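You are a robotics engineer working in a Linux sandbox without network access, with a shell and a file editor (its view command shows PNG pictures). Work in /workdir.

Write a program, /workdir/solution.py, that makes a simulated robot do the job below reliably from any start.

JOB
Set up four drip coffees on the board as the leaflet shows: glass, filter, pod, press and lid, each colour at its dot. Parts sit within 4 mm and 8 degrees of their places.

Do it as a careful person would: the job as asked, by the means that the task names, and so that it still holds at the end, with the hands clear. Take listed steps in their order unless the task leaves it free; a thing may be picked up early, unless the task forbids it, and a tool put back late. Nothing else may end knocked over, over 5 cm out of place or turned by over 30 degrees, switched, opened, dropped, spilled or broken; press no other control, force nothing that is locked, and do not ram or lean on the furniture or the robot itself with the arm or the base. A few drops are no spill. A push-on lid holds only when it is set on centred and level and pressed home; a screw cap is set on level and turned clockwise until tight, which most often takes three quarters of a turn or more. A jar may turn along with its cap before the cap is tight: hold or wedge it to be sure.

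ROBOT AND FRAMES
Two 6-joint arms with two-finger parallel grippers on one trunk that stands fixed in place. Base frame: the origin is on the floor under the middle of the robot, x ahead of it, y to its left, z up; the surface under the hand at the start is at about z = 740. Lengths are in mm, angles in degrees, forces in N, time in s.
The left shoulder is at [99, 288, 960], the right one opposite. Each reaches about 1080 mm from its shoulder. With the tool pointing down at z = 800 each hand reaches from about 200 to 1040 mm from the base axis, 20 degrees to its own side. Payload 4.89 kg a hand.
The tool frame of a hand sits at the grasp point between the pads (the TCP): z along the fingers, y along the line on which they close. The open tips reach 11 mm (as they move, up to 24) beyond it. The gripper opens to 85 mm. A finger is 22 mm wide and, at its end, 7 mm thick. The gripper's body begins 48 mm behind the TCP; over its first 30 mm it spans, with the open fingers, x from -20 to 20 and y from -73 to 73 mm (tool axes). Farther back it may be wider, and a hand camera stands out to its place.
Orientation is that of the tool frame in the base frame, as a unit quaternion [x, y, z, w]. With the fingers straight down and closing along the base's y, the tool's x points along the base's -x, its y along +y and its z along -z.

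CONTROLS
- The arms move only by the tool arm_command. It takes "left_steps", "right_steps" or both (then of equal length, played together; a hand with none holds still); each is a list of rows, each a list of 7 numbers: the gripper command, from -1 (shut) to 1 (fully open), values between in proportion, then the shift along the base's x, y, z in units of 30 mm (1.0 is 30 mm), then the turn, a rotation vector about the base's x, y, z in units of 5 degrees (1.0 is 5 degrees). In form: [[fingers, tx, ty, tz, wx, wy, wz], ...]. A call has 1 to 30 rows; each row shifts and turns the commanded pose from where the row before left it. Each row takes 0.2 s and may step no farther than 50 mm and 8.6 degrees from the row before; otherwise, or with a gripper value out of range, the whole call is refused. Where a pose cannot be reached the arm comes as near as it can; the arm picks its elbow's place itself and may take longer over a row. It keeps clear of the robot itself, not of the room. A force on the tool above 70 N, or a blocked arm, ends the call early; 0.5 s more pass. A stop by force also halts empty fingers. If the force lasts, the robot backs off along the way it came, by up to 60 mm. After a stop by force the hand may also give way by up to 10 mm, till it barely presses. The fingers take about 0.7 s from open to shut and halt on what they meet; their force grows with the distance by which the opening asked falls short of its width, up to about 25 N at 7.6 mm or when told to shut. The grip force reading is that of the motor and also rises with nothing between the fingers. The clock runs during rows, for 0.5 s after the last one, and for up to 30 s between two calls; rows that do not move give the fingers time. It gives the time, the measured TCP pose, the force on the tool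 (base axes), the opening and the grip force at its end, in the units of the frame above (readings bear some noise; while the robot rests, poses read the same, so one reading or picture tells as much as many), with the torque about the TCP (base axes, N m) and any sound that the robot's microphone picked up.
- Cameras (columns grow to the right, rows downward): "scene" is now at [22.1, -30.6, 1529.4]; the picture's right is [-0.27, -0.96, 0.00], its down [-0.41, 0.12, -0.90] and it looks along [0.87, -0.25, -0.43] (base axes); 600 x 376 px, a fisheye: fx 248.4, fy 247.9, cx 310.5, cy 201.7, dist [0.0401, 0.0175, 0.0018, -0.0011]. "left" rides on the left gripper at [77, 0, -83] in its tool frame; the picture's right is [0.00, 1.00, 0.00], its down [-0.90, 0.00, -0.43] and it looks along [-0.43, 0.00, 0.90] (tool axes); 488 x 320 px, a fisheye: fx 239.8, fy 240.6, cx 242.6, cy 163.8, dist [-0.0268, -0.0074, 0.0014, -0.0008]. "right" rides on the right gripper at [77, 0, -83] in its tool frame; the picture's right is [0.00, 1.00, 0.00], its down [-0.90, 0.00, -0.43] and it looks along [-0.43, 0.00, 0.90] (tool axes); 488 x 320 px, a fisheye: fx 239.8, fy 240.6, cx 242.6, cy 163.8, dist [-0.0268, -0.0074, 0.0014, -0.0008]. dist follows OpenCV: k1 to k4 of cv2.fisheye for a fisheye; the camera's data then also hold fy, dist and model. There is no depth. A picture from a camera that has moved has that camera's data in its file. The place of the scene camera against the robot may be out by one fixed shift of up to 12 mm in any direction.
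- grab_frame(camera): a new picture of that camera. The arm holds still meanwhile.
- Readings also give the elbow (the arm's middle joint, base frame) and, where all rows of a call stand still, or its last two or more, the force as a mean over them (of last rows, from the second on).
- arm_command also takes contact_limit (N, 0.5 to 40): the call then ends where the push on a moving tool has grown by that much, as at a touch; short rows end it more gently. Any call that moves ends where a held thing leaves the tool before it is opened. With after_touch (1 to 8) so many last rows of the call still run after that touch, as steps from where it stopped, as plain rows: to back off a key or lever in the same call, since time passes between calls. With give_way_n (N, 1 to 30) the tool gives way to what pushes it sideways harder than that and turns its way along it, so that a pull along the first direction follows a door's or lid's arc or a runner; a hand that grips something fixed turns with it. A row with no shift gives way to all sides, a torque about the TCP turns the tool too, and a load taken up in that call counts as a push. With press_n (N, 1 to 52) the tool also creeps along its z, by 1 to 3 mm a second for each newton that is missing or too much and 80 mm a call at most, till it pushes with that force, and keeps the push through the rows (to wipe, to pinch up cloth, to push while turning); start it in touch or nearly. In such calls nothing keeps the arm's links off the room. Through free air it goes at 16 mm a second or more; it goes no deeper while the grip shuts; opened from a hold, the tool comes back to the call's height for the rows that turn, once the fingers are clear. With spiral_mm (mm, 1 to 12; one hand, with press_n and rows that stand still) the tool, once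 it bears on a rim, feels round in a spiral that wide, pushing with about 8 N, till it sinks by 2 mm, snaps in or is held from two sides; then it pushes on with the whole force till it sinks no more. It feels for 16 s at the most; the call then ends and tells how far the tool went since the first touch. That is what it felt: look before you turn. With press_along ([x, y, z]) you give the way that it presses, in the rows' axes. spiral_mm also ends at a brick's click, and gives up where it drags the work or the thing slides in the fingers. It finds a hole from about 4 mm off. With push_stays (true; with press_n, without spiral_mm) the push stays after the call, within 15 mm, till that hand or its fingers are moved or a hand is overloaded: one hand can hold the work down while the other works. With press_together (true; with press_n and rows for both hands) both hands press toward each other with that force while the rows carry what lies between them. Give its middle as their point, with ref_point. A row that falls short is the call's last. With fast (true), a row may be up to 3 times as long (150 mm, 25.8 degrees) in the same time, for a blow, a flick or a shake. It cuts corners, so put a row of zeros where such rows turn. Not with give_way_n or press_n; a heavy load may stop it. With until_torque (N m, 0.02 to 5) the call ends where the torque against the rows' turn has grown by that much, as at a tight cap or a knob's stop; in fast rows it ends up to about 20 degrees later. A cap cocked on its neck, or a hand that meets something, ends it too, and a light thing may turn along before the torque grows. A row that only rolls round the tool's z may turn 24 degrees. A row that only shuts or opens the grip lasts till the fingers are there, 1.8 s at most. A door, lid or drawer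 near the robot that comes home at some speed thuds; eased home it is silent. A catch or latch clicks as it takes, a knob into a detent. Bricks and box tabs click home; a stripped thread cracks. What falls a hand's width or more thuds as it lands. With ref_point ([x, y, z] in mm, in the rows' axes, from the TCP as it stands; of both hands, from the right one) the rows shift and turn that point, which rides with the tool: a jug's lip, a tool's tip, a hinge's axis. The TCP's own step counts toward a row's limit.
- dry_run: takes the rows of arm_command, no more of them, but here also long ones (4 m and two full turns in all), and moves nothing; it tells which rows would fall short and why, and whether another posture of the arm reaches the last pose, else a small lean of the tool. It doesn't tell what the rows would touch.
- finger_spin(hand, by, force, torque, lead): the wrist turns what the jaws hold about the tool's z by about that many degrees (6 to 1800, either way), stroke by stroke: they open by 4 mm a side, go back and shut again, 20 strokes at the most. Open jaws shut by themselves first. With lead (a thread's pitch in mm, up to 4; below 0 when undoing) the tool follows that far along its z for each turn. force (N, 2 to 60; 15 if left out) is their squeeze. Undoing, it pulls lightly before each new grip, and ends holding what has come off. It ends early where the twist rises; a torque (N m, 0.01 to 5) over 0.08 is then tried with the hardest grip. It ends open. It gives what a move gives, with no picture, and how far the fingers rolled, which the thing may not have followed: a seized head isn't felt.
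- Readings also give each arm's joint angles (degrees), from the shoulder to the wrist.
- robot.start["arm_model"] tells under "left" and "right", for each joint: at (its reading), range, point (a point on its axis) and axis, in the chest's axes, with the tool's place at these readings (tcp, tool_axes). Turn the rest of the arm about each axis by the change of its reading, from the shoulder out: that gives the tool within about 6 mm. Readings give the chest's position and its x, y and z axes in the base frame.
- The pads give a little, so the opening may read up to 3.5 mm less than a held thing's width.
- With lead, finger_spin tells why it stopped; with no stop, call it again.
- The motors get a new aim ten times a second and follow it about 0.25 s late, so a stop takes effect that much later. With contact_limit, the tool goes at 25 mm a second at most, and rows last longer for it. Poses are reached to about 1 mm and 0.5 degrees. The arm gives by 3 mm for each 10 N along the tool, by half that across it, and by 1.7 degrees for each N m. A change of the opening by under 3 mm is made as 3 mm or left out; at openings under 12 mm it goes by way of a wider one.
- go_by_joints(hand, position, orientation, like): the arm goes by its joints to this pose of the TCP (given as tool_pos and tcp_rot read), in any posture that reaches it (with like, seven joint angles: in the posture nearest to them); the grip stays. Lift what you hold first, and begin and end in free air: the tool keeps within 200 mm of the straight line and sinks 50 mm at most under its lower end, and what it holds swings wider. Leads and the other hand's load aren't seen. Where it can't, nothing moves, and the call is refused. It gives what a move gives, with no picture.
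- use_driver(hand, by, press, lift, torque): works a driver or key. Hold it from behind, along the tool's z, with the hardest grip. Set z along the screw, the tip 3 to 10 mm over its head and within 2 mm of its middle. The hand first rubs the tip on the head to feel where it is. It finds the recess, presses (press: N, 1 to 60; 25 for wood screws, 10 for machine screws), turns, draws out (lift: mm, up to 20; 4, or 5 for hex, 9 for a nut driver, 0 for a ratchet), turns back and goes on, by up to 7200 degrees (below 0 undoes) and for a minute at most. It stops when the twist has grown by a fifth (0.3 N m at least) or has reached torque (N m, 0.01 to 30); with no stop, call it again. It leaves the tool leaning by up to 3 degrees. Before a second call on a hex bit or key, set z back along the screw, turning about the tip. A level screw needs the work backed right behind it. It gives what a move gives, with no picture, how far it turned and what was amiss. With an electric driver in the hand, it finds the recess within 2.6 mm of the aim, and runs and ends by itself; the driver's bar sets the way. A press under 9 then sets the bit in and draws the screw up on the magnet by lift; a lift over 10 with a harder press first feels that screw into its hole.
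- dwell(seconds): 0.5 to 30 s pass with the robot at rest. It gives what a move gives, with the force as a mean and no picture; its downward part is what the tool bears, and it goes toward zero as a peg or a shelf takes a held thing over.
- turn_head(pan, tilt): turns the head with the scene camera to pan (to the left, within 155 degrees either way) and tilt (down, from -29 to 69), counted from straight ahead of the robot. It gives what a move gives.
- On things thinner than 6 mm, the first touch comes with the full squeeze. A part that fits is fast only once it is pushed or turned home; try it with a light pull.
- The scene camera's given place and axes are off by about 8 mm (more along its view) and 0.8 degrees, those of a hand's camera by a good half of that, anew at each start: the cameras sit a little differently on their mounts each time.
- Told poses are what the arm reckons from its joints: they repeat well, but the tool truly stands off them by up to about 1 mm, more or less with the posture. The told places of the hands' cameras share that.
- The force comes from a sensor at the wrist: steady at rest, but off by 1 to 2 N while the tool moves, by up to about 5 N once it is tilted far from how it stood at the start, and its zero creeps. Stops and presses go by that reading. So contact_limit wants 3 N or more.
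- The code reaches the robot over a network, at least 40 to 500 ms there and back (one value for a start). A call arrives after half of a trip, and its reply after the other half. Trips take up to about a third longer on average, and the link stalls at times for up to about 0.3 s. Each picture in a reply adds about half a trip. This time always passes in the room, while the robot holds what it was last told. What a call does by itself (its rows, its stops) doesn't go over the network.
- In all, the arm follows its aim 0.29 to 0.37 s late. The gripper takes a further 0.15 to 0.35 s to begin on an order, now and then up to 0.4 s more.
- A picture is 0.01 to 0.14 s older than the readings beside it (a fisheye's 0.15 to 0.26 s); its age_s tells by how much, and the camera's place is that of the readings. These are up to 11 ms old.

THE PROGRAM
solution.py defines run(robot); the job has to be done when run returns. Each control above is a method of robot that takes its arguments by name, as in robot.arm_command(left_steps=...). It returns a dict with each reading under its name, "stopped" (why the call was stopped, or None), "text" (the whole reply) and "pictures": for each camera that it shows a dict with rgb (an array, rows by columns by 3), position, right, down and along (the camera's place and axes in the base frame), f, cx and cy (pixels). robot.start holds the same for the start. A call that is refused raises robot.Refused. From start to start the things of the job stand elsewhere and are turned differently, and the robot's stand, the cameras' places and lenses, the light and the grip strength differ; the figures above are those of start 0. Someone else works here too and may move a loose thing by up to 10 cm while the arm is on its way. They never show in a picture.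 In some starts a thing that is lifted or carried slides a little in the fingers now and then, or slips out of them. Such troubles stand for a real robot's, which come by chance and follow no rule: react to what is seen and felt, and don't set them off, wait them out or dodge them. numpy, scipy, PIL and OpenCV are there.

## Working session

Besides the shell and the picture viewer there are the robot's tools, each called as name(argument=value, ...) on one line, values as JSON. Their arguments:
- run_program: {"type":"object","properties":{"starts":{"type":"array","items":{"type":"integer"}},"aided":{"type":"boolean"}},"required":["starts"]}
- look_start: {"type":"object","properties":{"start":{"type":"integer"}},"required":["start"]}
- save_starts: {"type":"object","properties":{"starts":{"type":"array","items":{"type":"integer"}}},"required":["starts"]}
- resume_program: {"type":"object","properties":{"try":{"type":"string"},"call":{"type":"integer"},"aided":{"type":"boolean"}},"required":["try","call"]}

Start 0 reads:
clock: 0.0
left_tool_pos: [617.5, 446.3, 1016.8]
left_tcp_rot: [0.0, 1.0, 0.0, 0.0]
left_wrist_force: [0.0, 0.0, 0.0]
left_ft_torque: [0.0, 0.0, 0.0]
left_opening: 85.3
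left_gripper_force: 0.1
left_joint angles: [-16.6, 9.3, 0.0, 98.7, 108.0, 90.0, -16.5]
left_elbow: [128.1, 432.9, 1379.1]
right_tool_pos: [600.6, -104.8, 986.6]
right_tcp_rot: [0.0, 1.0, 0.0, 0.001]
right_wrist_force: [0.0, 0.0, 0.0]
right_ft_torque: [0.0, 0.0, 0.0]
right_opening: 85.3
right_gripper_force: 0.1
right_joint angles: [17.9, 19.5, 0.0, 90.2, 109.8, 90.0, 17.9]
right_elbow: [193.1, -370.0, 1360.9]
chest position: [0.1, 0.0, 960.1]
chest axes: [[1.0, -0.0004, 0.0], [0.0004, 1.0, 0.0], [0.0, 0.0, 1.0]]
head pan, tilt: [-15.8, 25.4]
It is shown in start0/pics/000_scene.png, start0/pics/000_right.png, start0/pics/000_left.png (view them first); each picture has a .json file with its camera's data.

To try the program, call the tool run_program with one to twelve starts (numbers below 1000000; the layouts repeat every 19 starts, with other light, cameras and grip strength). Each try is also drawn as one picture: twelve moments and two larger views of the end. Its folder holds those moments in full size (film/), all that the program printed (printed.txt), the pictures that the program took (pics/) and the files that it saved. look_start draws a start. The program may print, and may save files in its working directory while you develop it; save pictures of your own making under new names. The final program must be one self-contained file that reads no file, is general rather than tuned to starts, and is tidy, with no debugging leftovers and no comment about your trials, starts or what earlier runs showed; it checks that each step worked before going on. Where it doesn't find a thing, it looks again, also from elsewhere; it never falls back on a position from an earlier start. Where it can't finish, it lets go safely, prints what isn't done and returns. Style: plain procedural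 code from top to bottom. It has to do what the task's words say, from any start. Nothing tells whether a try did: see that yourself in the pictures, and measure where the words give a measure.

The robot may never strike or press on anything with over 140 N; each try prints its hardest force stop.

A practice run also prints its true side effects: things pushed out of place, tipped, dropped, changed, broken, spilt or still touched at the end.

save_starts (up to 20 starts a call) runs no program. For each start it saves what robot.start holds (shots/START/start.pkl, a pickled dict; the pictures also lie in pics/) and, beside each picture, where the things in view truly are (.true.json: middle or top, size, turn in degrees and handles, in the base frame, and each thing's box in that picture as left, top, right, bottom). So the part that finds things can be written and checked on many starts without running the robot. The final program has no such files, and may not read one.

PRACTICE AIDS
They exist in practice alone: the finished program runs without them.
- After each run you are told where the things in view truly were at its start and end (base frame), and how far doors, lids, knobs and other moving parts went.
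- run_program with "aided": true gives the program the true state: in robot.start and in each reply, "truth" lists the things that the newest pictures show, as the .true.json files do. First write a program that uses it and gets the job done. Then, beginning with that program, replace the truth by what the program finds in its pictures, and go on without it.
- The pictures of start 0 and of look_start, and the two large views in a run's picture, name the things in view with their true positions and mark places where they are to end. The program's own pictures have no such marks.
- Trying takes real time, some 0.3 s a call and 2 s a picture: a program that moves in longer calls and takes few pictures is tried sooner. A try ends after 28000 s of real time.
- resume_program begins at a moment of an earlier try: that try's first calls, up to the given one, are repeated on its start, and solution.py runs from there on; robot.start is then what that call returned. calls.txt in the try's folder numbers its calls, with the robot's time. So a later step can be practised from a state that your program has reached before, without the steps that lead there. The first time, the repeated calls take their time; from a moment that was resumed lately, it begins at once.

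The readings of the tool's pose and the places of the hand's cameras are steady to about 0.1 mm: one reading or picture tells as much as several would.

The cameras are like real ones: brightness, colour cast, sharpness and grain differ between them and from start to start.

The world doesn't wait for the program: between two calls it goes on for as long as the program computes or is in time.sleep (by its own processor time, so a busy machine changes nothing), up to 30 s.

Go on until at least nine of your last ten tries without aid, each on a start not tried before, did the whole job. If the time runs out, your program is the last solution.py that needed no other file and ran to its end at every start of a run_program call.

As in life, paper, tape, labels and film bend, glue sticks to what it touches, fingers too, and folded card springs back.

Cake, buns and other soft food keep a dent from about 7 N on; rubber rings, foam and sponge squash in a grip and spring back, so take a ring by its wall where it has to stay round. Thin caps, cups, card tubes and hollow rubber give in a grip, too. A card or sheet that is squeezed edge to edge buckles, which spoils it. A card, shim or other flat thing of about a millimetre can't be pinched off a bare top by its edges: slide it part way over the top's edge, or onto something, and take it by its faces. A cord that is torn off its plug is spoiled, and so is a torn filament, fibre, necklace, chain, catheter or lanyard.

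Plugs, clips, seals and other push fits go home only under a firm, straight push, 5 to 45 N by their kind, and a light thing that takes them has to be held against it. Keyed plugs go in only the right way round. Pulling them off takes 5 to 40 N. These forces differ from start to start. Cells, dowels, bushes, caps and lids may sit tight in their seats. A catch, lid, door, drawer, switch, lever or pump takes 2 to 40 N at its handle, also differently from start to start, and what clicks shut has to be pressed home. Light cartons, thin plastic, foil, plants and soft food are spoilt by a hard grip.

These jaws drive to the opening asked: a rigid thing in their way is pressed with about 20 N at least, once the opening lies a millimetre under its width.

```bash
cd /workdir; ls -laR . | head -50; for f in start0/pics/*.json; do echo $f; cat $f; echo; done; nproc; free -g; python3 -V
```

```text
.:
total 16
drwxr-xr-x  4 agent agent 4096 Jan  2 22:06 .
drwxr-xr-x 22 root  root  4096 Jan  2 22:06 ..
drwxr-xr-x  2 agent agent 4096 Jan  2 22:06 pics
drwxr-xr-x  3 agent agent 4096 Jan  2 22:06 start0

./pics:
total 8
drwxr-xr-x 2 agent agent 4096 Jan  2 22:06 .
drwxr-xr-x 4 agent agent 4096 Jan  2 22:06 ..

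./start0:
total 12
drwxr-xr-x 3 agent agent 4096 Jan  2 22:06 .
drwxr-xr-x 4 agent agent 4096 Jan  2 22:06 ..
drwxr-xr-x 2 agent agent 4096 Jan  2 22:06 pics

./start0/pics:
total 812
drwxr-xr-x 2 agent agent   4096 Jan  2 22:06 .
drwxr-xr-x 3 agent agent   4096 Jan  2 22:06 ..
-rw-r--r-- 1 agent agent    271 Jan  1  1970 000_left.json
-rw-r--r-- 1 agent agent 231311 Jan  1  1970 000_left.png
-rw-r--r-- 1 agent agent    267 Jan  1  1970 000_right.json
-rw-r--r-- 1 agent agent 220009 Jan  1  1970 000_right.png
-rw-r--r-- 1 agent agent    270 Jan  1  1970 000_scene.json
-rw-r--r-- 1 agent agent 354913 Jan  1  1970 000_scene.png
start0/pics/000_left.json
{"position": [539.6, 446.2, 1100.0], "right": [-0.001, 1.0, -0.0001], "down": [0.9024, 0.0009, 0.4308], "along": [0.4308, 0.0004, -0.9024], "f": 239.8, "cx": 242.6, "cy": 163.8, "fy": 240.6, "dist": [-0.0268, -0.0074, 0.0014, -0.0008], "model": "fisheye", "age_s": 0.217}
start0/pics/000_right.json
{"position": [525.2, -104.5, 1069.0], "right": [-0.0001, 1.0, 0.0], "down": [0.9018, 0.0001, 0.4322], "along": [0.4322, -0.0, -0.9018], "f": 239.8, "cx": 242.6, "cy": 163.8, "fy": 240.6, "dist": [-0.0268, -0.0074, 0.0014, -0.0008], "model": "fisheye", "age_s": 0.207}
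start0/pics/000_scene.json
{"position": [22.1, -30.6, 1529.4], "right": [-0.2731, -0.962, 0.0], "down": [-0.4122, 0.117, -0.9035], "along": [0.8692, -0.2467, -0.4285], "f": 248.4, "cx": 310.5, "cy": 201.7, "fy": 247.9, "dist": [0.0401, 0.0175, 0.0018, -0.0011], "model": "fisheye", "age_s": 0.188}
2
               total        used        free      shared  buff/cache   available
Mem:               3           0           3           0           0           3
Swap:              0           0           0
Python 3.13.15
```

View /workdir/start0/pics/000_scene.png

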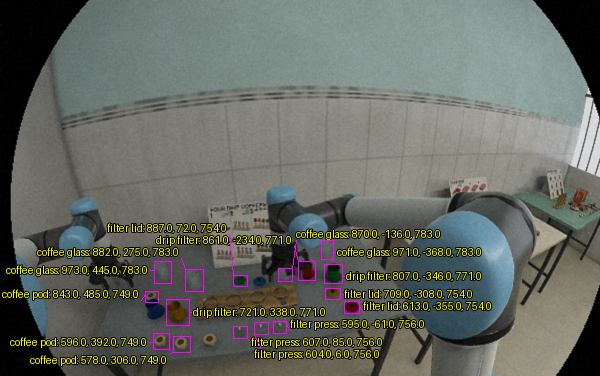

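View /workdir/start0/pics/000_right.png

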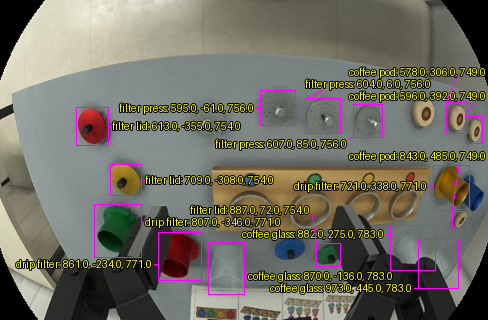

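View /workdir/start0/pics/000_left.png

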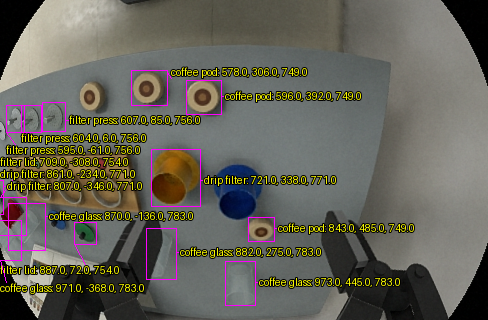

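save_starts(starts=[0,1,2,3,4,5,6,7])

```text
shots/0: start.pkl, pics/000_scene.true.json, pics/000_right.true.json, pics/000_left.true.json
shots/1: start.pkl, pics/000_scene.true.json, pics/000_right.true.json, pics/000_left.true.json
shots/2: start.pkl, pics/000_scene.true.json, pics/000_right.true.json, pics/000_left.true.json
shots/3: start.pkl, pics/000_scene.true.json, pics/000_right.true.json, pics/000_left.true.json
shots/4: start.pkl, pics/000_scene.true.json, pics/000_right.true.json, pics/000_left.true.json
shots/5: start.pkl, pics/000_scene.true.json, pics/000_right.true.json, pics/000_left.true.json
shots/6: start.pkl, pics/000_scene.true.json, pics/000_right.true.json, pics/000_left.true.json
shots/7: start.pkl, pics/000_scene.true.json, pics/000_right.true.json, pics/000_left.true.json
```

look_start(start=1)

```text
clock: 0.0
left_tool_pos: [615.0, 266.0, 1079.3]
left_tcp_rot: [-0.001, 1.0, 0.001, 0.001]
left_wrist_force: [0.0, 0.0, 0.0]
left_ft_torque: [0.0, 0.0, 0.0]
left_opening: 85.1
left_gripper_force: 0.0
left_joint angles: [2.1, 9.8, 0.0, 88.6, 98.5, 90.1, 2.2]
left_elbow: [132.0, 410.0, 1379.0]
right_tool_pos: [526.0, -194.0, 1064.1]
right_tcp_rot: [0.0, 1.0, 0.0, 0.0]
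right_wrist_force: [0.0, 0.0, 0.0]
right_ft_torque: [0.0, 0.0, 0.0]
right_opening: 85.1
right_gripper_force: 0.0
right_joint angles: [10.9, 2.2, 0.0, 99.4, 101.6, 90.0, 10.9]
right_elbow: [73.9, -410.0, 1385.0]
chest position: [-0.1, -0.0, 960.1]
chest axes: [[1.0, 0.0, 0.0], [0.0, 1.0, 0.0], [0.0, 0.0, 1.0]]
head pan, tilt: [0.9, 42.4]
pictures: runs/002_start1/pics/000_scene.png, runs/002_start1/pics/000_right.png, runs/002_start1/pics/000_left.png
```

```bash
cd /workdir; cat shots/0/pics/000_scene.true.json; echo; python3 -c "
import pickle
d=pickle.load(open('shots/0/start.pkl','rb'))
for k,v in d.items():
    if k=='pictures':
        for c,p in v.items(): print(c,{a:(b if a!='rgb' else b.shape) for a,b in p.items()})
    else: print(k,repr(v))
"; ls -R shots/0 runs; pip list 2>/dev/null
```

```text
{"time_s": 0.0, "things": [{"name": "coffee glass", "centre": [882.0, 275.0, 783.0], "size": [60.0, 58.0, 85.0], "yaw": 144.0, "tilt": 0, "foot_top_z": [740.0, 825.0], "box": [185, 269, 203, 291]}, {"name": "drip filter", "centre": [861.0, -234.0, 771.0], "size": [82.0, 82.0, 62.0], "yaw": -81.0, "tilt": 0, "foot_top_z": [740.0, 802.0], "box": [298, 261, 315, 280]}, {"name": "coffee pod", "centre": [843.0, 485.0, 749.0], "size": [49.0, 49.0, 18.0], "yaw": -130.0, "tilt": 0, "foot_top_z": [740.0, 758.0], "box": [145, 291, 158, 302]}, {"name": "filter press", "centre": [607.0, 85.0, 756.0], "size": [49.0, 49.0, 33.0], "yaw": 148.0, "tilt": 0, "foot_top_z": [740.0, 773.0], "box": [233, 326, 247, 338]}, {"name": "filter lid", "centre": [613.0, -355.0, 754.0], "size": [60.0, 60.0, 29.0], "yaw": -68.0, "tilt": 0, "foot_top_z": [740.0, 769.0], "box": [344, 301, 359, 313]}, {"name": "coffee glass", "centre": [870.0, -136.0, 783.0], "size": [60.0, 58.0, 85.0], "yaw": -85.0, "tilt":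 0, "foot_top_z": [740.0, 825.0], "box": [278, 268, 292, 281]}, {"name": "drip filter", "centre": [721.0, 338.0, 771.0], "size": [82.0, 82.0, 62.0], "yaw": -80.0, "tilt": 0, "foot_top_z": [740.0, 802.0], "box": [166, 299, 189, 325]}, {"name": "coffee pod", "centre": [596.0, 392.0, 749.0], "size": [49.0, 49.0, 18.0], "yaw": -109.0, "tilt": 0, "foot_top_z": [740.0, 758.0], "box": [153, 333, 169, 349]}, {"name": "filter press", "centre": [604.0, 6.0, 756.0], "size": [49.0, 49.0, 33.0], "yaw": -170.0, "tilt": 0, "foot_top_z": [740.0, 773.0], "box": [254, 322, 268, 334]}, {"name": "filter lid", "centre": [709.0, -308.0, 754.0], "size": [60.0, 60.0, 29.0], "yaw": 175.0, "tilt": 0, "foot_top_z": [740.0, 769.0], "box": [325, 288, 340, 299]}, {"name": "coffee glass", "centre": [973.0, 445.0, 783.0], "size": [60.0, 58.0, 85.0], "yaw": 47.0, "tilt": 0, "foot_top_z": [740.0, 825.0], "box": [154, 261, 171, 283]}, {"name": "drip filter", "centre": [807.0, -346.0, 771.0], "size": [82.0, 82.0, 62.0], "yaw": -96.0, "tilt": 0, "foot_top_z": [740.0, 802.0], "box": [324, 264, 342, 283]}, {"name": "coffee pod", "centre": [578.0, 306.0, 749.0], "size": [49.0, 49.0, 18.0], "yaw": 110.0, "tilt": 0, "foot_top_z": [740.0, 758.0], "box": [173, 336, 190, 352]}, {"name": "filter press", "centre": [595.0, -61.0, 756.0], "size": [49.0, 49.0, 33.0], "yaw": -90.0, "tilt": 0, "foot_top_z": [740.0, 773.0], "box": [273, 321, 286, 333]}, {"name": "filter lid", "centre": [887.0, 72.0, 754.0], "size": [60.0, 60.0, 29.0], "yaw": -180.0, "tilt": 0, "foot_top_z": [740.0, 769.0], "box": [233, 275, 247, 286]}, {"name": "coffee glass", "centre": [971.0, -368.0, 783.0], "size": [60.0, 58.0, 85.0], "yaw": -93.0, "tilt": 0, "foot_top_z": [740.0, 825.0], "box": [321, 240, 333, 259]}]}
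stopped None
text 'clock: 0.0\nleft_tool_pos: [617.5, 446.3, 1016.8]\nleft_tcp_rot: [0.0, 1.0, 0.0, 0.0]\nleft_wrist_force: [0.0, 0.0, 0.0]\nleft_ft_torque: [0.0, 0.0, 0.0]\nleft_opening: 85.3\nleft_gripper_force: 0.1\nleft_joint angles: [-16.6, 9.3, 0.0, 98.7, 108.0, 90.0, -16.5]\nleft_elbow: [128.1, 432.9, 1379.1]\nright_tool_pos: [600.6, -104.8, 986.6]\nright_tcp_rot: [0.0, 1.0, 0.0, 0.001]\nright_wrist_force: [0.0, 0.0, 0.0]\nright_ft_torque: [0.0, 0.0, 0.0]\nright_opening: 85.3\nright_gripper_force: 0.1\nright_joint angles: [17.9, 19.5, 0.0, 90.2, 109.8, 90.0, 17.9]\nright_elbow: [193.1, -370.0, 1360.9]\nchest position: [0.1, 0.0, 960.1]\nchest axes: [[1.0, -0.0004, 0.0], [0.0004, 1.0, 0.0], [0.0, 0.0, 1.0]]\nhead pan, tilt: [-15.8, 25.4]'
clock 0.0
left_tool_pos [617.5, 446.3, 1016.8]
left_tcp_rot [0.0, 1.0, 0.0, 0.0]
left_wrist_force [0.0, 0.0, 0.0]
left_ft_torque [0.0, 0.0, 0.0]
left_opening 85.3
left_gripper_force 0.1
left_joint angles [-16.6, 9.3, 0.0, 98.7, 108.0, 90.0, -16.5]
left_elbow [128.1, 432.9, 1379.1]
right_tool_pos [600.6, -104.8, 986.6]
right_tcp_rot [0.0, 1.0, 0.0, 0.001]
right_wrist_force [0.0, 0.0, 0.0]
right_ft_torque [0.0, 0.0, 0.0]
right_opening 85.3
right_gripper_force 0.1
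right_joint angles [17.9, 19.5, 0.0, 90.2, 109.8, 90.0, 17.9]
right_elbow [193.1, -370.0, 1360.9]
chest position [0.1, 0.0, 960.1]
chest axes [[1.0, -0.0004, 0.0], [0.0004, 1.0, 0.0], [0.0, 0.0, 1.0]]
head pan, tilt [-15.8, 25.4]
scene {'position': array([  22.1,  -30.6, 1529.4]), 'right': array([-0.2731, -0.962 ,  0.    ]), 'down': array([-0.4122,  0.117 , -0.9035]), 'along': array([ 0.8692, -0.2467, -0.4285]), 'f': 248.4, 'cx': 310.5, 'cy': 201.7, 'fy': 247.9, 'dist': array([ 0.0401,  0.0175,  0.0018, -0.0011]), 'model': 'fisheye', 'age_s': 0.188, 'rgb': (376, 600, 3)}
right {'position': array([ 525.2, -104.5, 1069. ]), 'right': array([-1.e-04,  1.e+00,  0.e+00]), 'down': array([9.018e-01, 1.000e-04, 4.322e-01]), 'along': array([ 0.4322, -0.    , -0.9018]), 'f': 239.8, 'cx': 242.6, 'cy': 163.8, 'fy': 240.6, 'dist': array([-0.0268, -0.0074,  0.0014, -0.0008]), 'model': 'fisheye', 'age_s': 0.207, 'rgb': (320, 488, 3)}
left {'position': array([ 539.6,  446.2, 1100. ]), 'right': array([-1.e-03,  1.e+00, -1.e-04]), 'down': array([9.024e-01, 9.000e-04, 4.308e-01]), 'along': array([ 4.308e-01,  4.000e-04, -9.024e-01]), 'f': 239.8, 'cx': 242.6, 'cy': 163.8, 'fy': 240.6, 'dist': array([-0.0268, -0.0074,  0.0014, -0.0008]), 'model': 'fisheye', 'age_s': 0.217, 'rgb': (320, 488, 3)}
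arm_model {'left': {'at': [-16.61, 9.26, 0.0, 98.67, 107.95, 90.04, -16.54], 'range': [[-170.0, 170.0], [-95.0, 112.0], [0.0, 0.0], [2.0, 164.0], [-66.0, 273.0], [-170.0, 170.0], [-175.0, 175.0]], 'point': [[60.0, 420.0, 0.0], [99.5, 287.8, 0.0], [99.5, 287.8, 0.0], [127.5, 432.8, 419.5], [484.9, 539.5, 298.8], [521.2, 417.8, 298.8], [617.1, 446.4, 198.8]], 'axis': [[0.0, 0.0, -1.0], [-0.2859, 0.9583, 0.0], [0.0, 0.0, 0.0], [-0.2859, 0.9583, 0.0], [0.2859, -0.9583, 0.0], [0.9583, 0.2859, 0.0004], [-0.0001, -0.0007, 1.0]], 'slides': [False, False, False, False, False, False, False], 'tcp': [617.1, 446.5, 56.8], 'tool_axes': [[-1.0, -0.0012, -0.0001], [-0.0012, 1.0, 0.0007], [0.0001, 0.0007, -1.0]]}, 'right': {'at': [17.9, 19.52, 0.0, 90.15, 109.77, 90.02, 17.88], 'range': [[-170.0, 170.0], [-95.0, 112.0], [0.0, 0.0], [2.0, 164.0], [-66.0, 273.0], [-170.0, 170.0], [-175.0, 175.0]], 'point': [[60.0, -420.0, 0.0], [17.6, -288.7, 0.0], [17.6, -288.7, 0.0], [193.0, -369.7, 400.6], [544.2, -256.2, 268.6], [505.2, -135.4, 268.6], [600.5, -104.6, 168.8]], 'axis': [[0.0, 0.0, 1.0], [-0.3074, 0.9516, 0.0], [0.0, 0.0, 0.0], [-0.3074, 0.9516, 0.0], [0.3074, -0.9516, 0.0], [-0.9516, -0.3074, -0.0017], [0.0017, 0.0003, -1.0]], 'slides': [False, False, False, False, False, False, False], 'tcp': [600.8, -104.6, 26.7], 'tool_axes': [[-1.0, -0.0004, -0.0017], [-0.0004, 1.0, 0.0003], [0.0017, 0.0003, -1.0]]}}
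runs:
002_start1

runs/002_start1:
pics

runs/002_start1/pics:
000_left.json
000_left.png
000_right.json
000_right.png
000_scene.json
000_scene.png

shots/0:
pics
start.pkl

shots/0/pics:
000_left.json
000_left.png
000_left.true.json
000_right.json
000_right.png
000_right.true.json
000_scene.json
000_scene.png
000_scene.true.json
```

View /workdir/runs/002_start1/pics/000_scene.png

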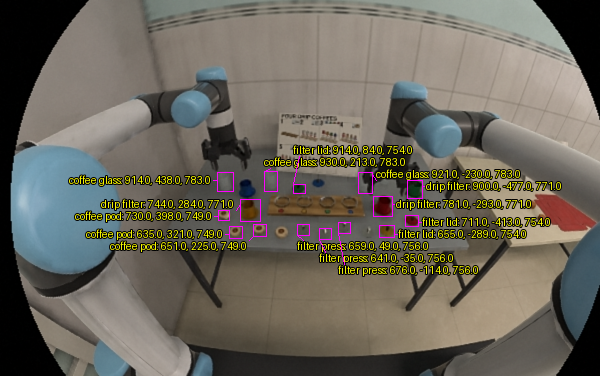

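```bash
cd /workdir; mkdir -p dev view; cat > dev/mont.py <<'E'
import sys,cv2,numpy as np
# usage: mont.py out scale cols files...
out,sc,cols=sys.argv[1],float(sys.argv[2]),int(sys.argv[3])
ims=[cv2.imread(f) for f in sys.argv[4:]]
ims=[cv2.resize(i,None,fx=sc,fy=sc,interpolation=cv2.INTER_CUBIC if sc>=1 else cv2.INTER_AREA) for i in ims]
h=max(i.shape[0] for i in ims);w=max(i.shape[1] for i in ims)
rows=(len(ims)+cols-1)//cols
M=np.zeros((rows*h,cols*w,3),np.uint8)
for k,i in enumerate(ims):
    r,c=divmod(k,cols);M[r*h:r*h+i.shape[0],c*w:c*w+i.shape[1]]=i
    cv2.putText(M,sys.argv[4+k][-28:],(c*w+3,r*h+12),0,0.4,(0,255,255),1)
cv2.imwrite(out,M)
E
python3 dev/mont.py view/a.png 2 2 shots/0/pics/000_left.png shots/0/pics/000_right.png shots/1/pics/000_left.png shots/1/pics/000_right.png
python3 dev/mont.py view/b.png 1 3 shots/[0-7]/pics/000_scene.png; python3 -c "import cv2,scipy,numpy;print(cv2.__version__,scipy.__version__,numpy.__version__)"
```

```text
4.12.0 1.16.1 2.3.5
```

View /workdir/view/a.png

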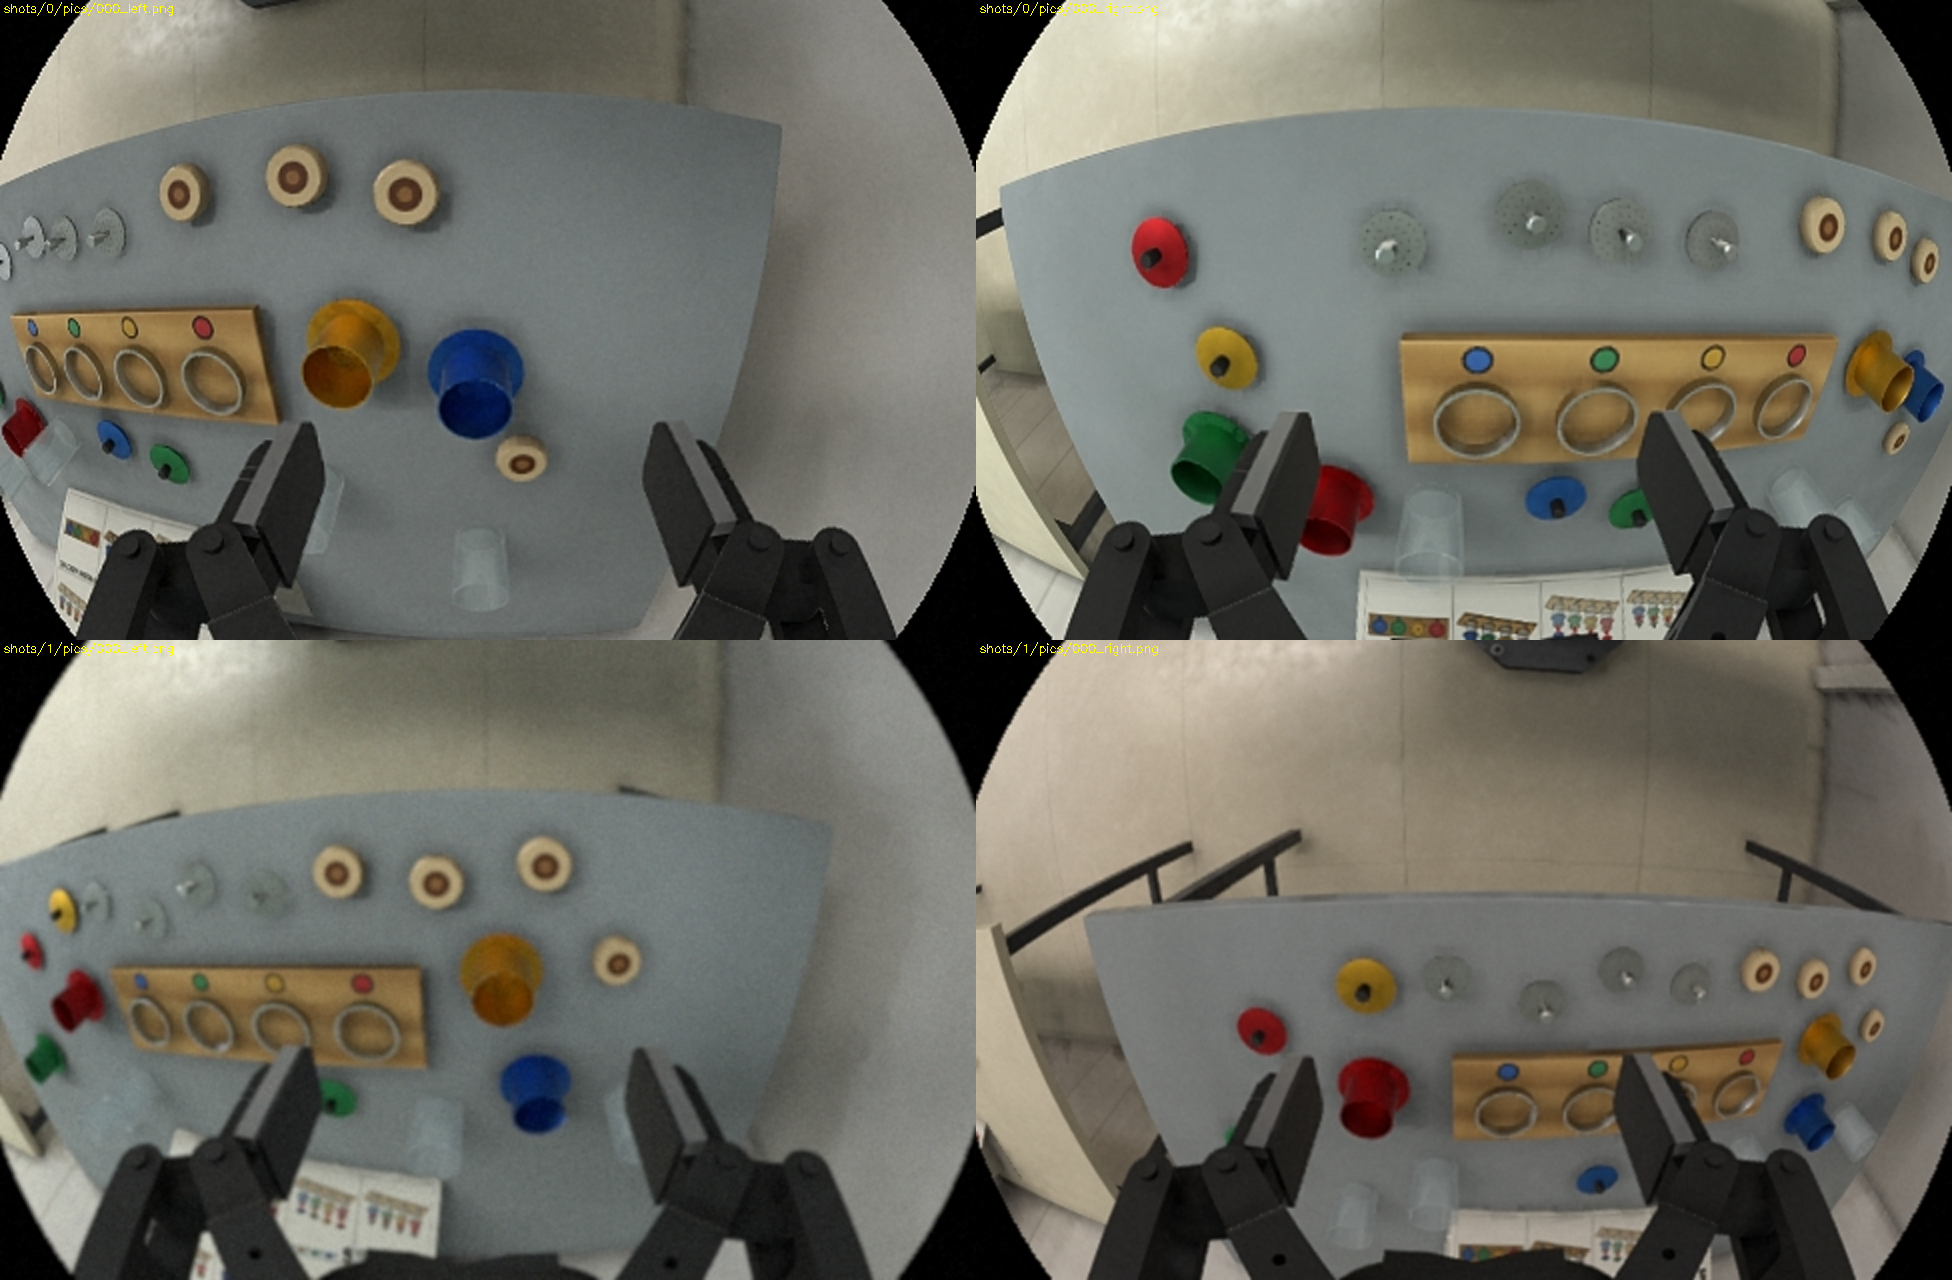

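View /workdir/view/b.png

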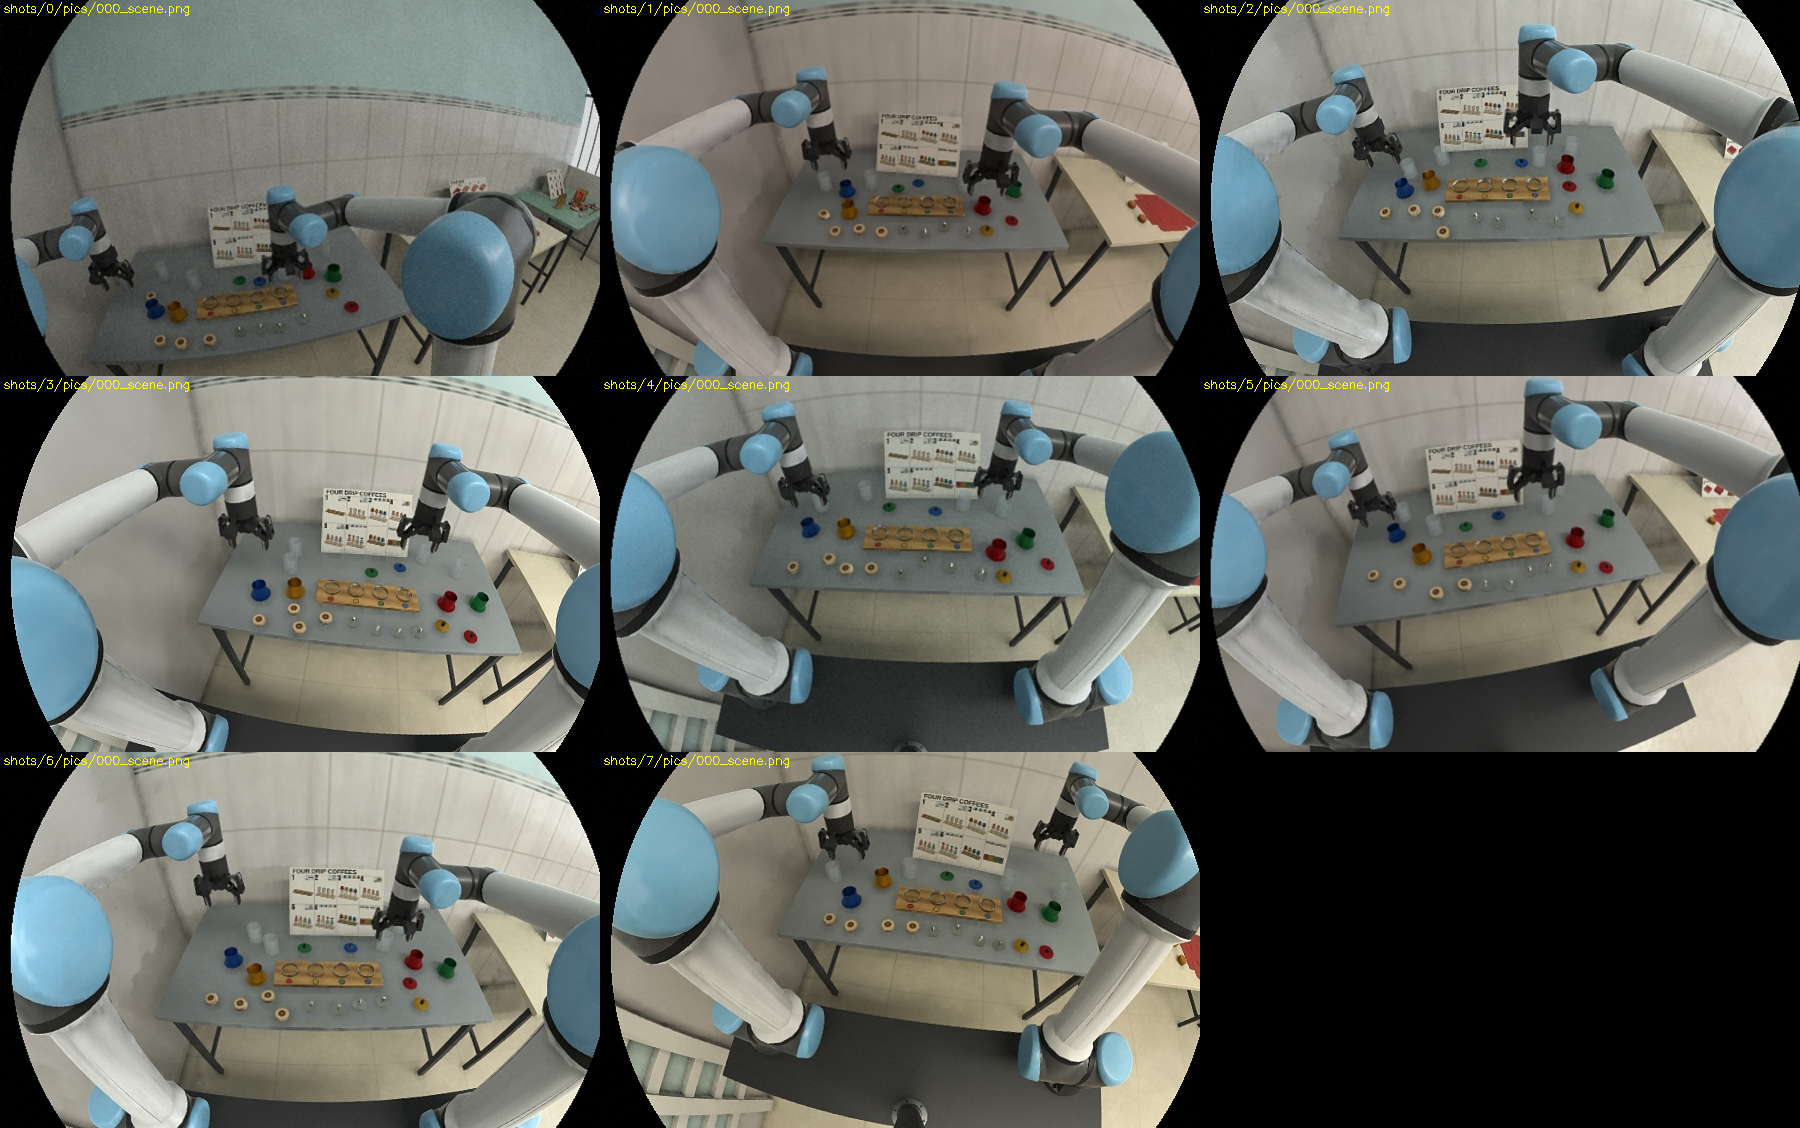

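save_starts(starts=[8,9,10,11,12,13,14,15,16,17,18])

```text
shots/8: start.pkl, pics/000_scene.true.json, pics/000_right.true.json, pics/000_left.true.json
shots/9: start.pkl, pics/000_scene.true.json, pics/000_right.true.json, pics/000_left.true.json
shots/10: start.pkl, pics/000_scene.true.json, pics/000_right.true.json, pics/000_left.true.json
shots/11: start.pkl, pics/000_scene.true.json, pics/000_right.true.json, pics/000_left.true.json
shots/12: start.pkl, pics/000_scene.true.json, pics/000_right.true.json, pics/000_left.true.json
shots/13: start.pkl, pics/000_scene.true.json, pics/000_right.true.json, pics/000_left.true.json
shots/14: start.pkl, pics/000_scene.true.json, pics/000_right.true.json, pics/000_left.true.json
shots/15: start.pkl, pics/000_scene.true.json, pics/000_right.true.json, pics/000_left.true.json
shots/16: start.pkl, pics/000_scene.true.json, pics/000_right.true.json, pics/000_left.true.json
shots/17: start.pkl, pics/000_scene.true.json, pics/000_right.true.json, pics/000_left.true.json
shots/18: start.pkl, pics/000_scene.true.json, pics/000_right.true.json, pics/000_left.true.json
```

```bash
cd /workdir; cat > dev/lay.py <<'E'
import json,glob,pickle,numpy as np
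for s in range(19):
    T={}
    for f in glob.glob(f'shots/{s}/pics/*.true.json'):
        for t in json.load(open(f))['things']:
            T[(t['name'],tuple(t['centre']))]=t
    d=pickle.load(open(f'shots/{s}/start.pkl','rb'))
    print(s,d['left_tool_pos'],d['right_tool_pos'],d['chest position'],d['pictures']['left']['f'],d['pictures']['right']['f'],d['pictures']['left']['rgb'].shape)
    for n in sorted({k[0] for k in T}):
        print('   ',n,[tuple(int(x) for x in k[1]) for k in T if k[0]==n],{tuple(T[k]['size']) for k in T if k[0]==n})
E
python3 dev/lay.py | head -70
```

```text
0 [617.5, 446.3, 1016.8] [600.6, -104.8, 986.6] [0.1, 0.0, 960.1] 239.8 239.8 (320, 488, 3)
    coffee glass [(882, 275, 783), (870, -136, 783), (973, 445, 783), (971, -368, 783)] {(60.0, 58.0, 85.0)}
    coffee pod [(843, 485, 749), (596, 392, 749), (578, 306, 749)] {(49.0, 49.0, 18.0)}
    drip filter [(861, -234, 771), (721, 338, 771), (807, -346, 771)] {(82.0, 82.0, 62.0)}
    filter lid [(613, -355, 754), (709, -308, 754), (887, 72, 754)] {(60.0, 60.0, 29.0)}
    filter press [(607, 85, 756), (604, 6, 756), (595, -61, 756)] {(49.0, 49.0, 33.0)}
1 [615.0, 266.0, 1079.3] [526.0, -194.0, 1064.1] [-0.1, -0.0, 960.1] 239.8 239.8 (320, 488, 3)
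    coffee glass [(930, 213, 783), (921, -230, 783), (914, 438, 783), (979, -340, 783)] {(60.0, 58.0, 85.0)}
    coffee pod [(730, 398, 749), (635, 321, 749), (651, 225, 749)] {(49.0, 49.0, 18.0)}
    drip filter [(781, -293, 771), (744, 284, 771), (900, -477, 771)] {(82.0, 82.0, 62.0)}
    filter lid [(711, -413, 754), (655, -289, 754), (914, 84, 754)] {(60.0, 60.0, 29.0)}
    filter press [(659, 49, 756), (641, -35, 756), (676, -114, 756)] {(49.0, 49.0, 33.0)}
2 [556.3, 379.3, 1031.0] [557.1, -60.0, 1079.9] [-0.1, -0.1, 959.9] 239.8 239.8 (320, 488, 3)
    coffee glass [(877, 301, 783), (849, -132, 783), (799, 438, 783), (925, -291, 783)] {(60.0, 58.0, 85.0)}
    coffee pod [(582, 496, 749), (594, 375, 749), (585, 274, 749)] {(49.0, 49.0, 18.0)}
    drip filter [(818, -249, 771), (738, 331, 771), (727, -407, 771)] {(82.0, 82.0, 62.0)}
    filter lid [(706, -245, 754), (592, -253, 754), (860, 126, 754)] {(60.0, 60.0, 29.0)}
    filter press [(560, 126, 756), (536, 46, 756), (570, -79, 756)] {(49.0, 49.0, 33.0)}
3 [527.4, 274.1, 1085.8] [611.3, -199.7, 1071.8] [0.0, -0.1, 960.0] 239.8 239.8 (320, 488, 3)
    coffee glass [(796, 233, 783), (954, -372, 783), (912, 234, 783), (875, -532, 783)] {(60.0, 58.0, 85.0)}
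    coffee pod [(515, 296, 749), (586, 179, 749), (507, 145, 749)] {(49.0, 49.0, 18.0)}
    drip filter [(686, -436, 771), (675, 191, 771), (699, -593, 771)] {(82.0, 82.0, 62.0)}
    filter lid [(533, -509, 754), (575, -394, 754), (833, -119, 754)] {(60.0, 60.0, 29.0)}
    filter press [(562, -44, 756), (536, -133, 756), (533, -211, 756)] {(49.0, 49.0, 33.0)}
4 [543.7, 320.5, 1013.4] [631.9, -240.7, 984.1] [0.1, 0.1, 959.9] 239.8 239.8 (320, 488, 3)
    coffee glass [(895, 237, 783), (836, -194, 783), (829, 435, 783), (816, -367, 783)] {(60.0, 58.0, 85.0)}
    coffee pod [(494, 463, 749), (537, 326, 749), (491, 251, 749)] {(49.0, 49.0, 18.0)}
    drip filter [(586, -298, 771), (675, 286, 771), (654, -436, 771)] {(82.0, 82.0, 62.0)}
    filter lid [(545, -508, 754), (481, -312, 754), (829, 127, 754)] {(60.0, 60.0, 29.0)}
    filter press [(480, 55, 756), (534, -27, 756), (513, -120, 756)] {(49.0, 49.0, 33.0)}
5 [627.5, 275.4, 992.0] [525.3, -195.3, 1074.6] [0.1, 0.1, 960.0] 239.8 239.8 (320, 488, 3)
    coffee glass [(798, 138, 783), (831, -364, 783), (926, 285, 783), (970, -466, 783)] {(60.0, 58.0, 85.0)}
    coffee pod [(610, 397, 749), (550, 280, 749), (485, 140, 749)] {(49.0, 49.0, 18.0)}
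    drip filter [(633, -422, 771), (664, 194, 771), (728, -615, 771)] {(82.0, 82.0, 62.0)}
    filter lid [(479, -497, 754), (503, -387, 754), (801, 8, 754)] {(60.0, 60.0, 29.0)}
    filter press [(488, -36, 756), (472, -122, 756), (519, -200, 756)] {(49.0, 49.0, 33.0)}
6 [632.1, 281.2, 1085.3] [566.8, -229.0, 1011.3] [0.0, -0.0, 960.0] 239.8 239.8 (320, 488, 3)
    coffee glass [(766, 181, 783), (799, -296, 783), (841, 265, 783), (927, -401, 783)] {(60.0, 58.0, 85.0)}
    coffee pod [(511, 380, 749), (496, 263, 749), (535, 168, 749)] {(49.0, 49.0, 18.0)}
    drip filter [(710, -413, 771), (621, 224, 771), (663, -553, 771)] {(82.0, 82.0, 62.0)}
    filter lid [(601, -369, 754), (504, -390, 754), (790, 47, 754)] {(60.0, 60.0, 29.0)}
    filter press [(500, 11, 756), (490, -81, 756), (510, -158, 756)] {(49.0, 49.0, 33.0)}
7 [558.6, 284.1, 1010.3] [708.6, -356.1, 1027.5] [-0.0, -0.0, 960.0] 239.8 239.8 (320, 488, 3)
    coffee glass [(783, 125, 783), (793, -289, 783), (728, 442, 783), (780, -543, 783)] {(60.0, 58.0, 85.0)}
    coffee pod [(506, 391, 749), (486, 299, 749), (505, 164, 749)] {(49.0, 49.0, 18.0)}
    drip filter [(693, -325, 771), (730, 232, 771), (673, -475, 771)] {(82.0, 82.0, 62.0)}
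    filter lid [(482, -426, 754), (494, -325, 754), (808, -31, 754)] {(60.0, 60.0, 29.0)}
    filter press [(510, 3, 756), (528, -84, 756), (496, -168, 756)] {(49.0, 49.0, 33.0)}
8 [659.7, 437.6, 1081.9] [680.5, -251.6, 1008.7] [-0.2, -0.0, 960.0] 239.8 239.8 (320, 488, 3)
    coffee glass [(811, 174, 783), (786, -288, 783), (799, 342, 783), (800, -419, 783)] {(60.0, 58.0, 85.0)}
    coffee pod [(505, 441, 749), (525, 321, 749), (526, 243, 749)] {(49.0, 49.0, 18.0)}
    drip filter [(661, -272, 771), (627, 272, 771), (648, -402, 771)] {(82.0, 82.0, 62.0)}
    filter lid [(507, -408, 754), (512, -304, 754), (795, -25, 754)] {(60.0, 60.0, 29.0)}
    filter press [(503, 76, 756), (495, -19, 756), (532, -117, 756)] {(49.0, 49.0, 33.0)}
9 [565.9, 332.7, 996.0] [674.0, -218.4, 1053.9] [0.0, -0.2, 960.1] 239.8 239.8 (320, 488, 3)
    coffee glass [(903, 148, 783), (913, -300, 783), (912, 362, 783), (845, -397, 783)] {(60.0, 58.0, 85.0)}
    coffee pod [(638, 426, 749), (639, 301, 749), (607, 232, 749)] {(49.0, 49.0, 18.0)}
    drip filter [(744, -356, 771), (765, 285, 771), (601, -562, 771)] {(82.0, 82.0, 62.0)}
    filter lid [(727, -456, 754), (627, -362, 754), (889, 22, 754)] {(60.0, 60.0, 29.0)}
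    filter press [(613, 14, 756), (639, -153, 756), (560, -150, 756)] {(49.0, 49.0, 33.0)}
10 [659.1, 377.8, 1087.1] [620.7, -190.0, 1085.3] [0.0, 0.0, 960.2] 239.8 239.8 (320, 488, 3)
    coffee glass [(883, 281, 783), (863, -178, 783), (969, 448, 783), (900, -289, 783)] {(60.0, 58.0, 85.0)}
    coffee pod [(644, 460, 749), (557, 398, 749), (618, 318, 749)] {(49.0, 49.0, 18.0)}
    drip filter [(726, -243, 771), (783, 368, 771), (773, -357, 771)] {(82.0, 82.0, 62.0)}
    filter lid [(615, -358, 754), (614, -263, 754), (892, 123, 754)] {(60.0, 60.0, 29.0)}
    filter press [(617, 107, 756), (587, 31, 756), (623, -61, 756)] {(49.0, 49.0, 33.0)}
11 [630.3, 219.0, 1004.9] [591.1, -254.6, 1069.4] [0.1, 0.1, 960.0] 239.8 239.8 (320, 488, 3)
    coffee glass [(769, 114, 783), (841, -287, 783), (745, 406, 783), (861, -465, 783)] {(60.0, 58.0, 85.0)}
    coffee pod [(617, 431, 749), (572, 318, 749), (488, 242, 749)] {(49.0, 49.0, 18.0)}
    drip filter [(571, -391, 771), (606, 175, 771), (690, -393, 771)] {(82.0, 82.0, 62.0)}Exception ignored on flushing sys.stdout:
BrokenPipeError: [Errno 32] Broken pipe
```

```bash
cd /workdir; cat > dev/lib0.py <<'E'
import numpy as np, cv2, pickle, time
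from scipy.spatial.transform import Rotation as Rot
DOWN=Rot.from_quat([0,1,0,0])
S={}
def init(robot):
    S['r']=robot; S['last']=robot.start
    for h in('left','right'):
        S[h]=dict(p=np.array(robot.start[h+'_tool_pos'],float),R=Rot.from_quat(robot.start[h+'_tcp_rot']),g=1.0)
    S['n']=0
def ori(yaw=0,pitch=0):
    return Rot.from_euler('z',yaw,degrees=True)*Rot.from_euler('y',-pitch,degrees=True)*DOWN
def go(h,p,R=None,g=None,step=40,hold=0,**kw):
    a=S[h]; R=a['R'] if R is None else R
    if g is not None: a['g']=g
    p=np.array(p,float)
    d=p-a['p']; w=(R*a['R'].inv()).as_rotvec(degrees=True)
    n=int(max(1,np.ceil(np.linalg.norm(d)/step),np.ceil(np.linalg.norm(w)/8)))
    rows=[[a['g'],*(d/n/30),*(w/n/5)] for _ in range(n)]+[[a['g'],0,0,0,0,0,0]]*hold
    for i in range(0,len(rows),30):
        r=S['r'].arm_command(**{h+'_steps':[[float(x) for x in q] for q in rows[i:i+30]]},**kw)
        if r['stopped']: break
    a['p']=p;a['R']=R
    if r['stopped']:
        print('STOP',r['stopped']); a['p']=np.array(r[h+'_tool_pos']);a['R']=Rot.from_quat(r[h+'_tcp_rot'])
    print(h,np.round(p,1),'->',r[h+'_tool_pos'],r[h+'_wrist_force'],r[h+'_opening'],r[h+'_gripper_force'],r['clock'],list(r.get('pictures',{})))
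    S['last']=r
    return r
def snap(c,name):
    r=S['r'].grab_frame(camera=c)
    pickle.dump(r,open(name+'.pkl','wb'))
    return r
E
cat dev/lib0.py > solution.py; cat >> solution.py <<'E'
def run(robot):
    init(robot)
    print(robot.start.keys())
    r=go('left',[560,500,1050],ori(0,0))
    print(r['text']); print(r.keys())
    go('right',[740,20,1000],ori(0,30),hold=2)
    r=snap('right','a'); print(r['text'],r.keys()); print(r.get('truth'))
    go('right',[800,20,920],ori(0,50),hold=2)
    snap('right','b')
    go('right',[860,100,880],ori(0,55),hold=2)
    snap('right','c')
    go('right',[860,-40,880],ori(0,55),hold=2)
    snap('right','d')
    go('right',[760,40,900],ori(0,-25),hold=2)
    r=snap('right','e'); print(r.get('truth'))
    go('right',[700,40,1050],ori(0,0),hold=2)
    r=robot.turn_head(pan=0,tilt=40); print(r['text'],r.keys())
    snap('scene','f')
E
```

```text
(no output)
```

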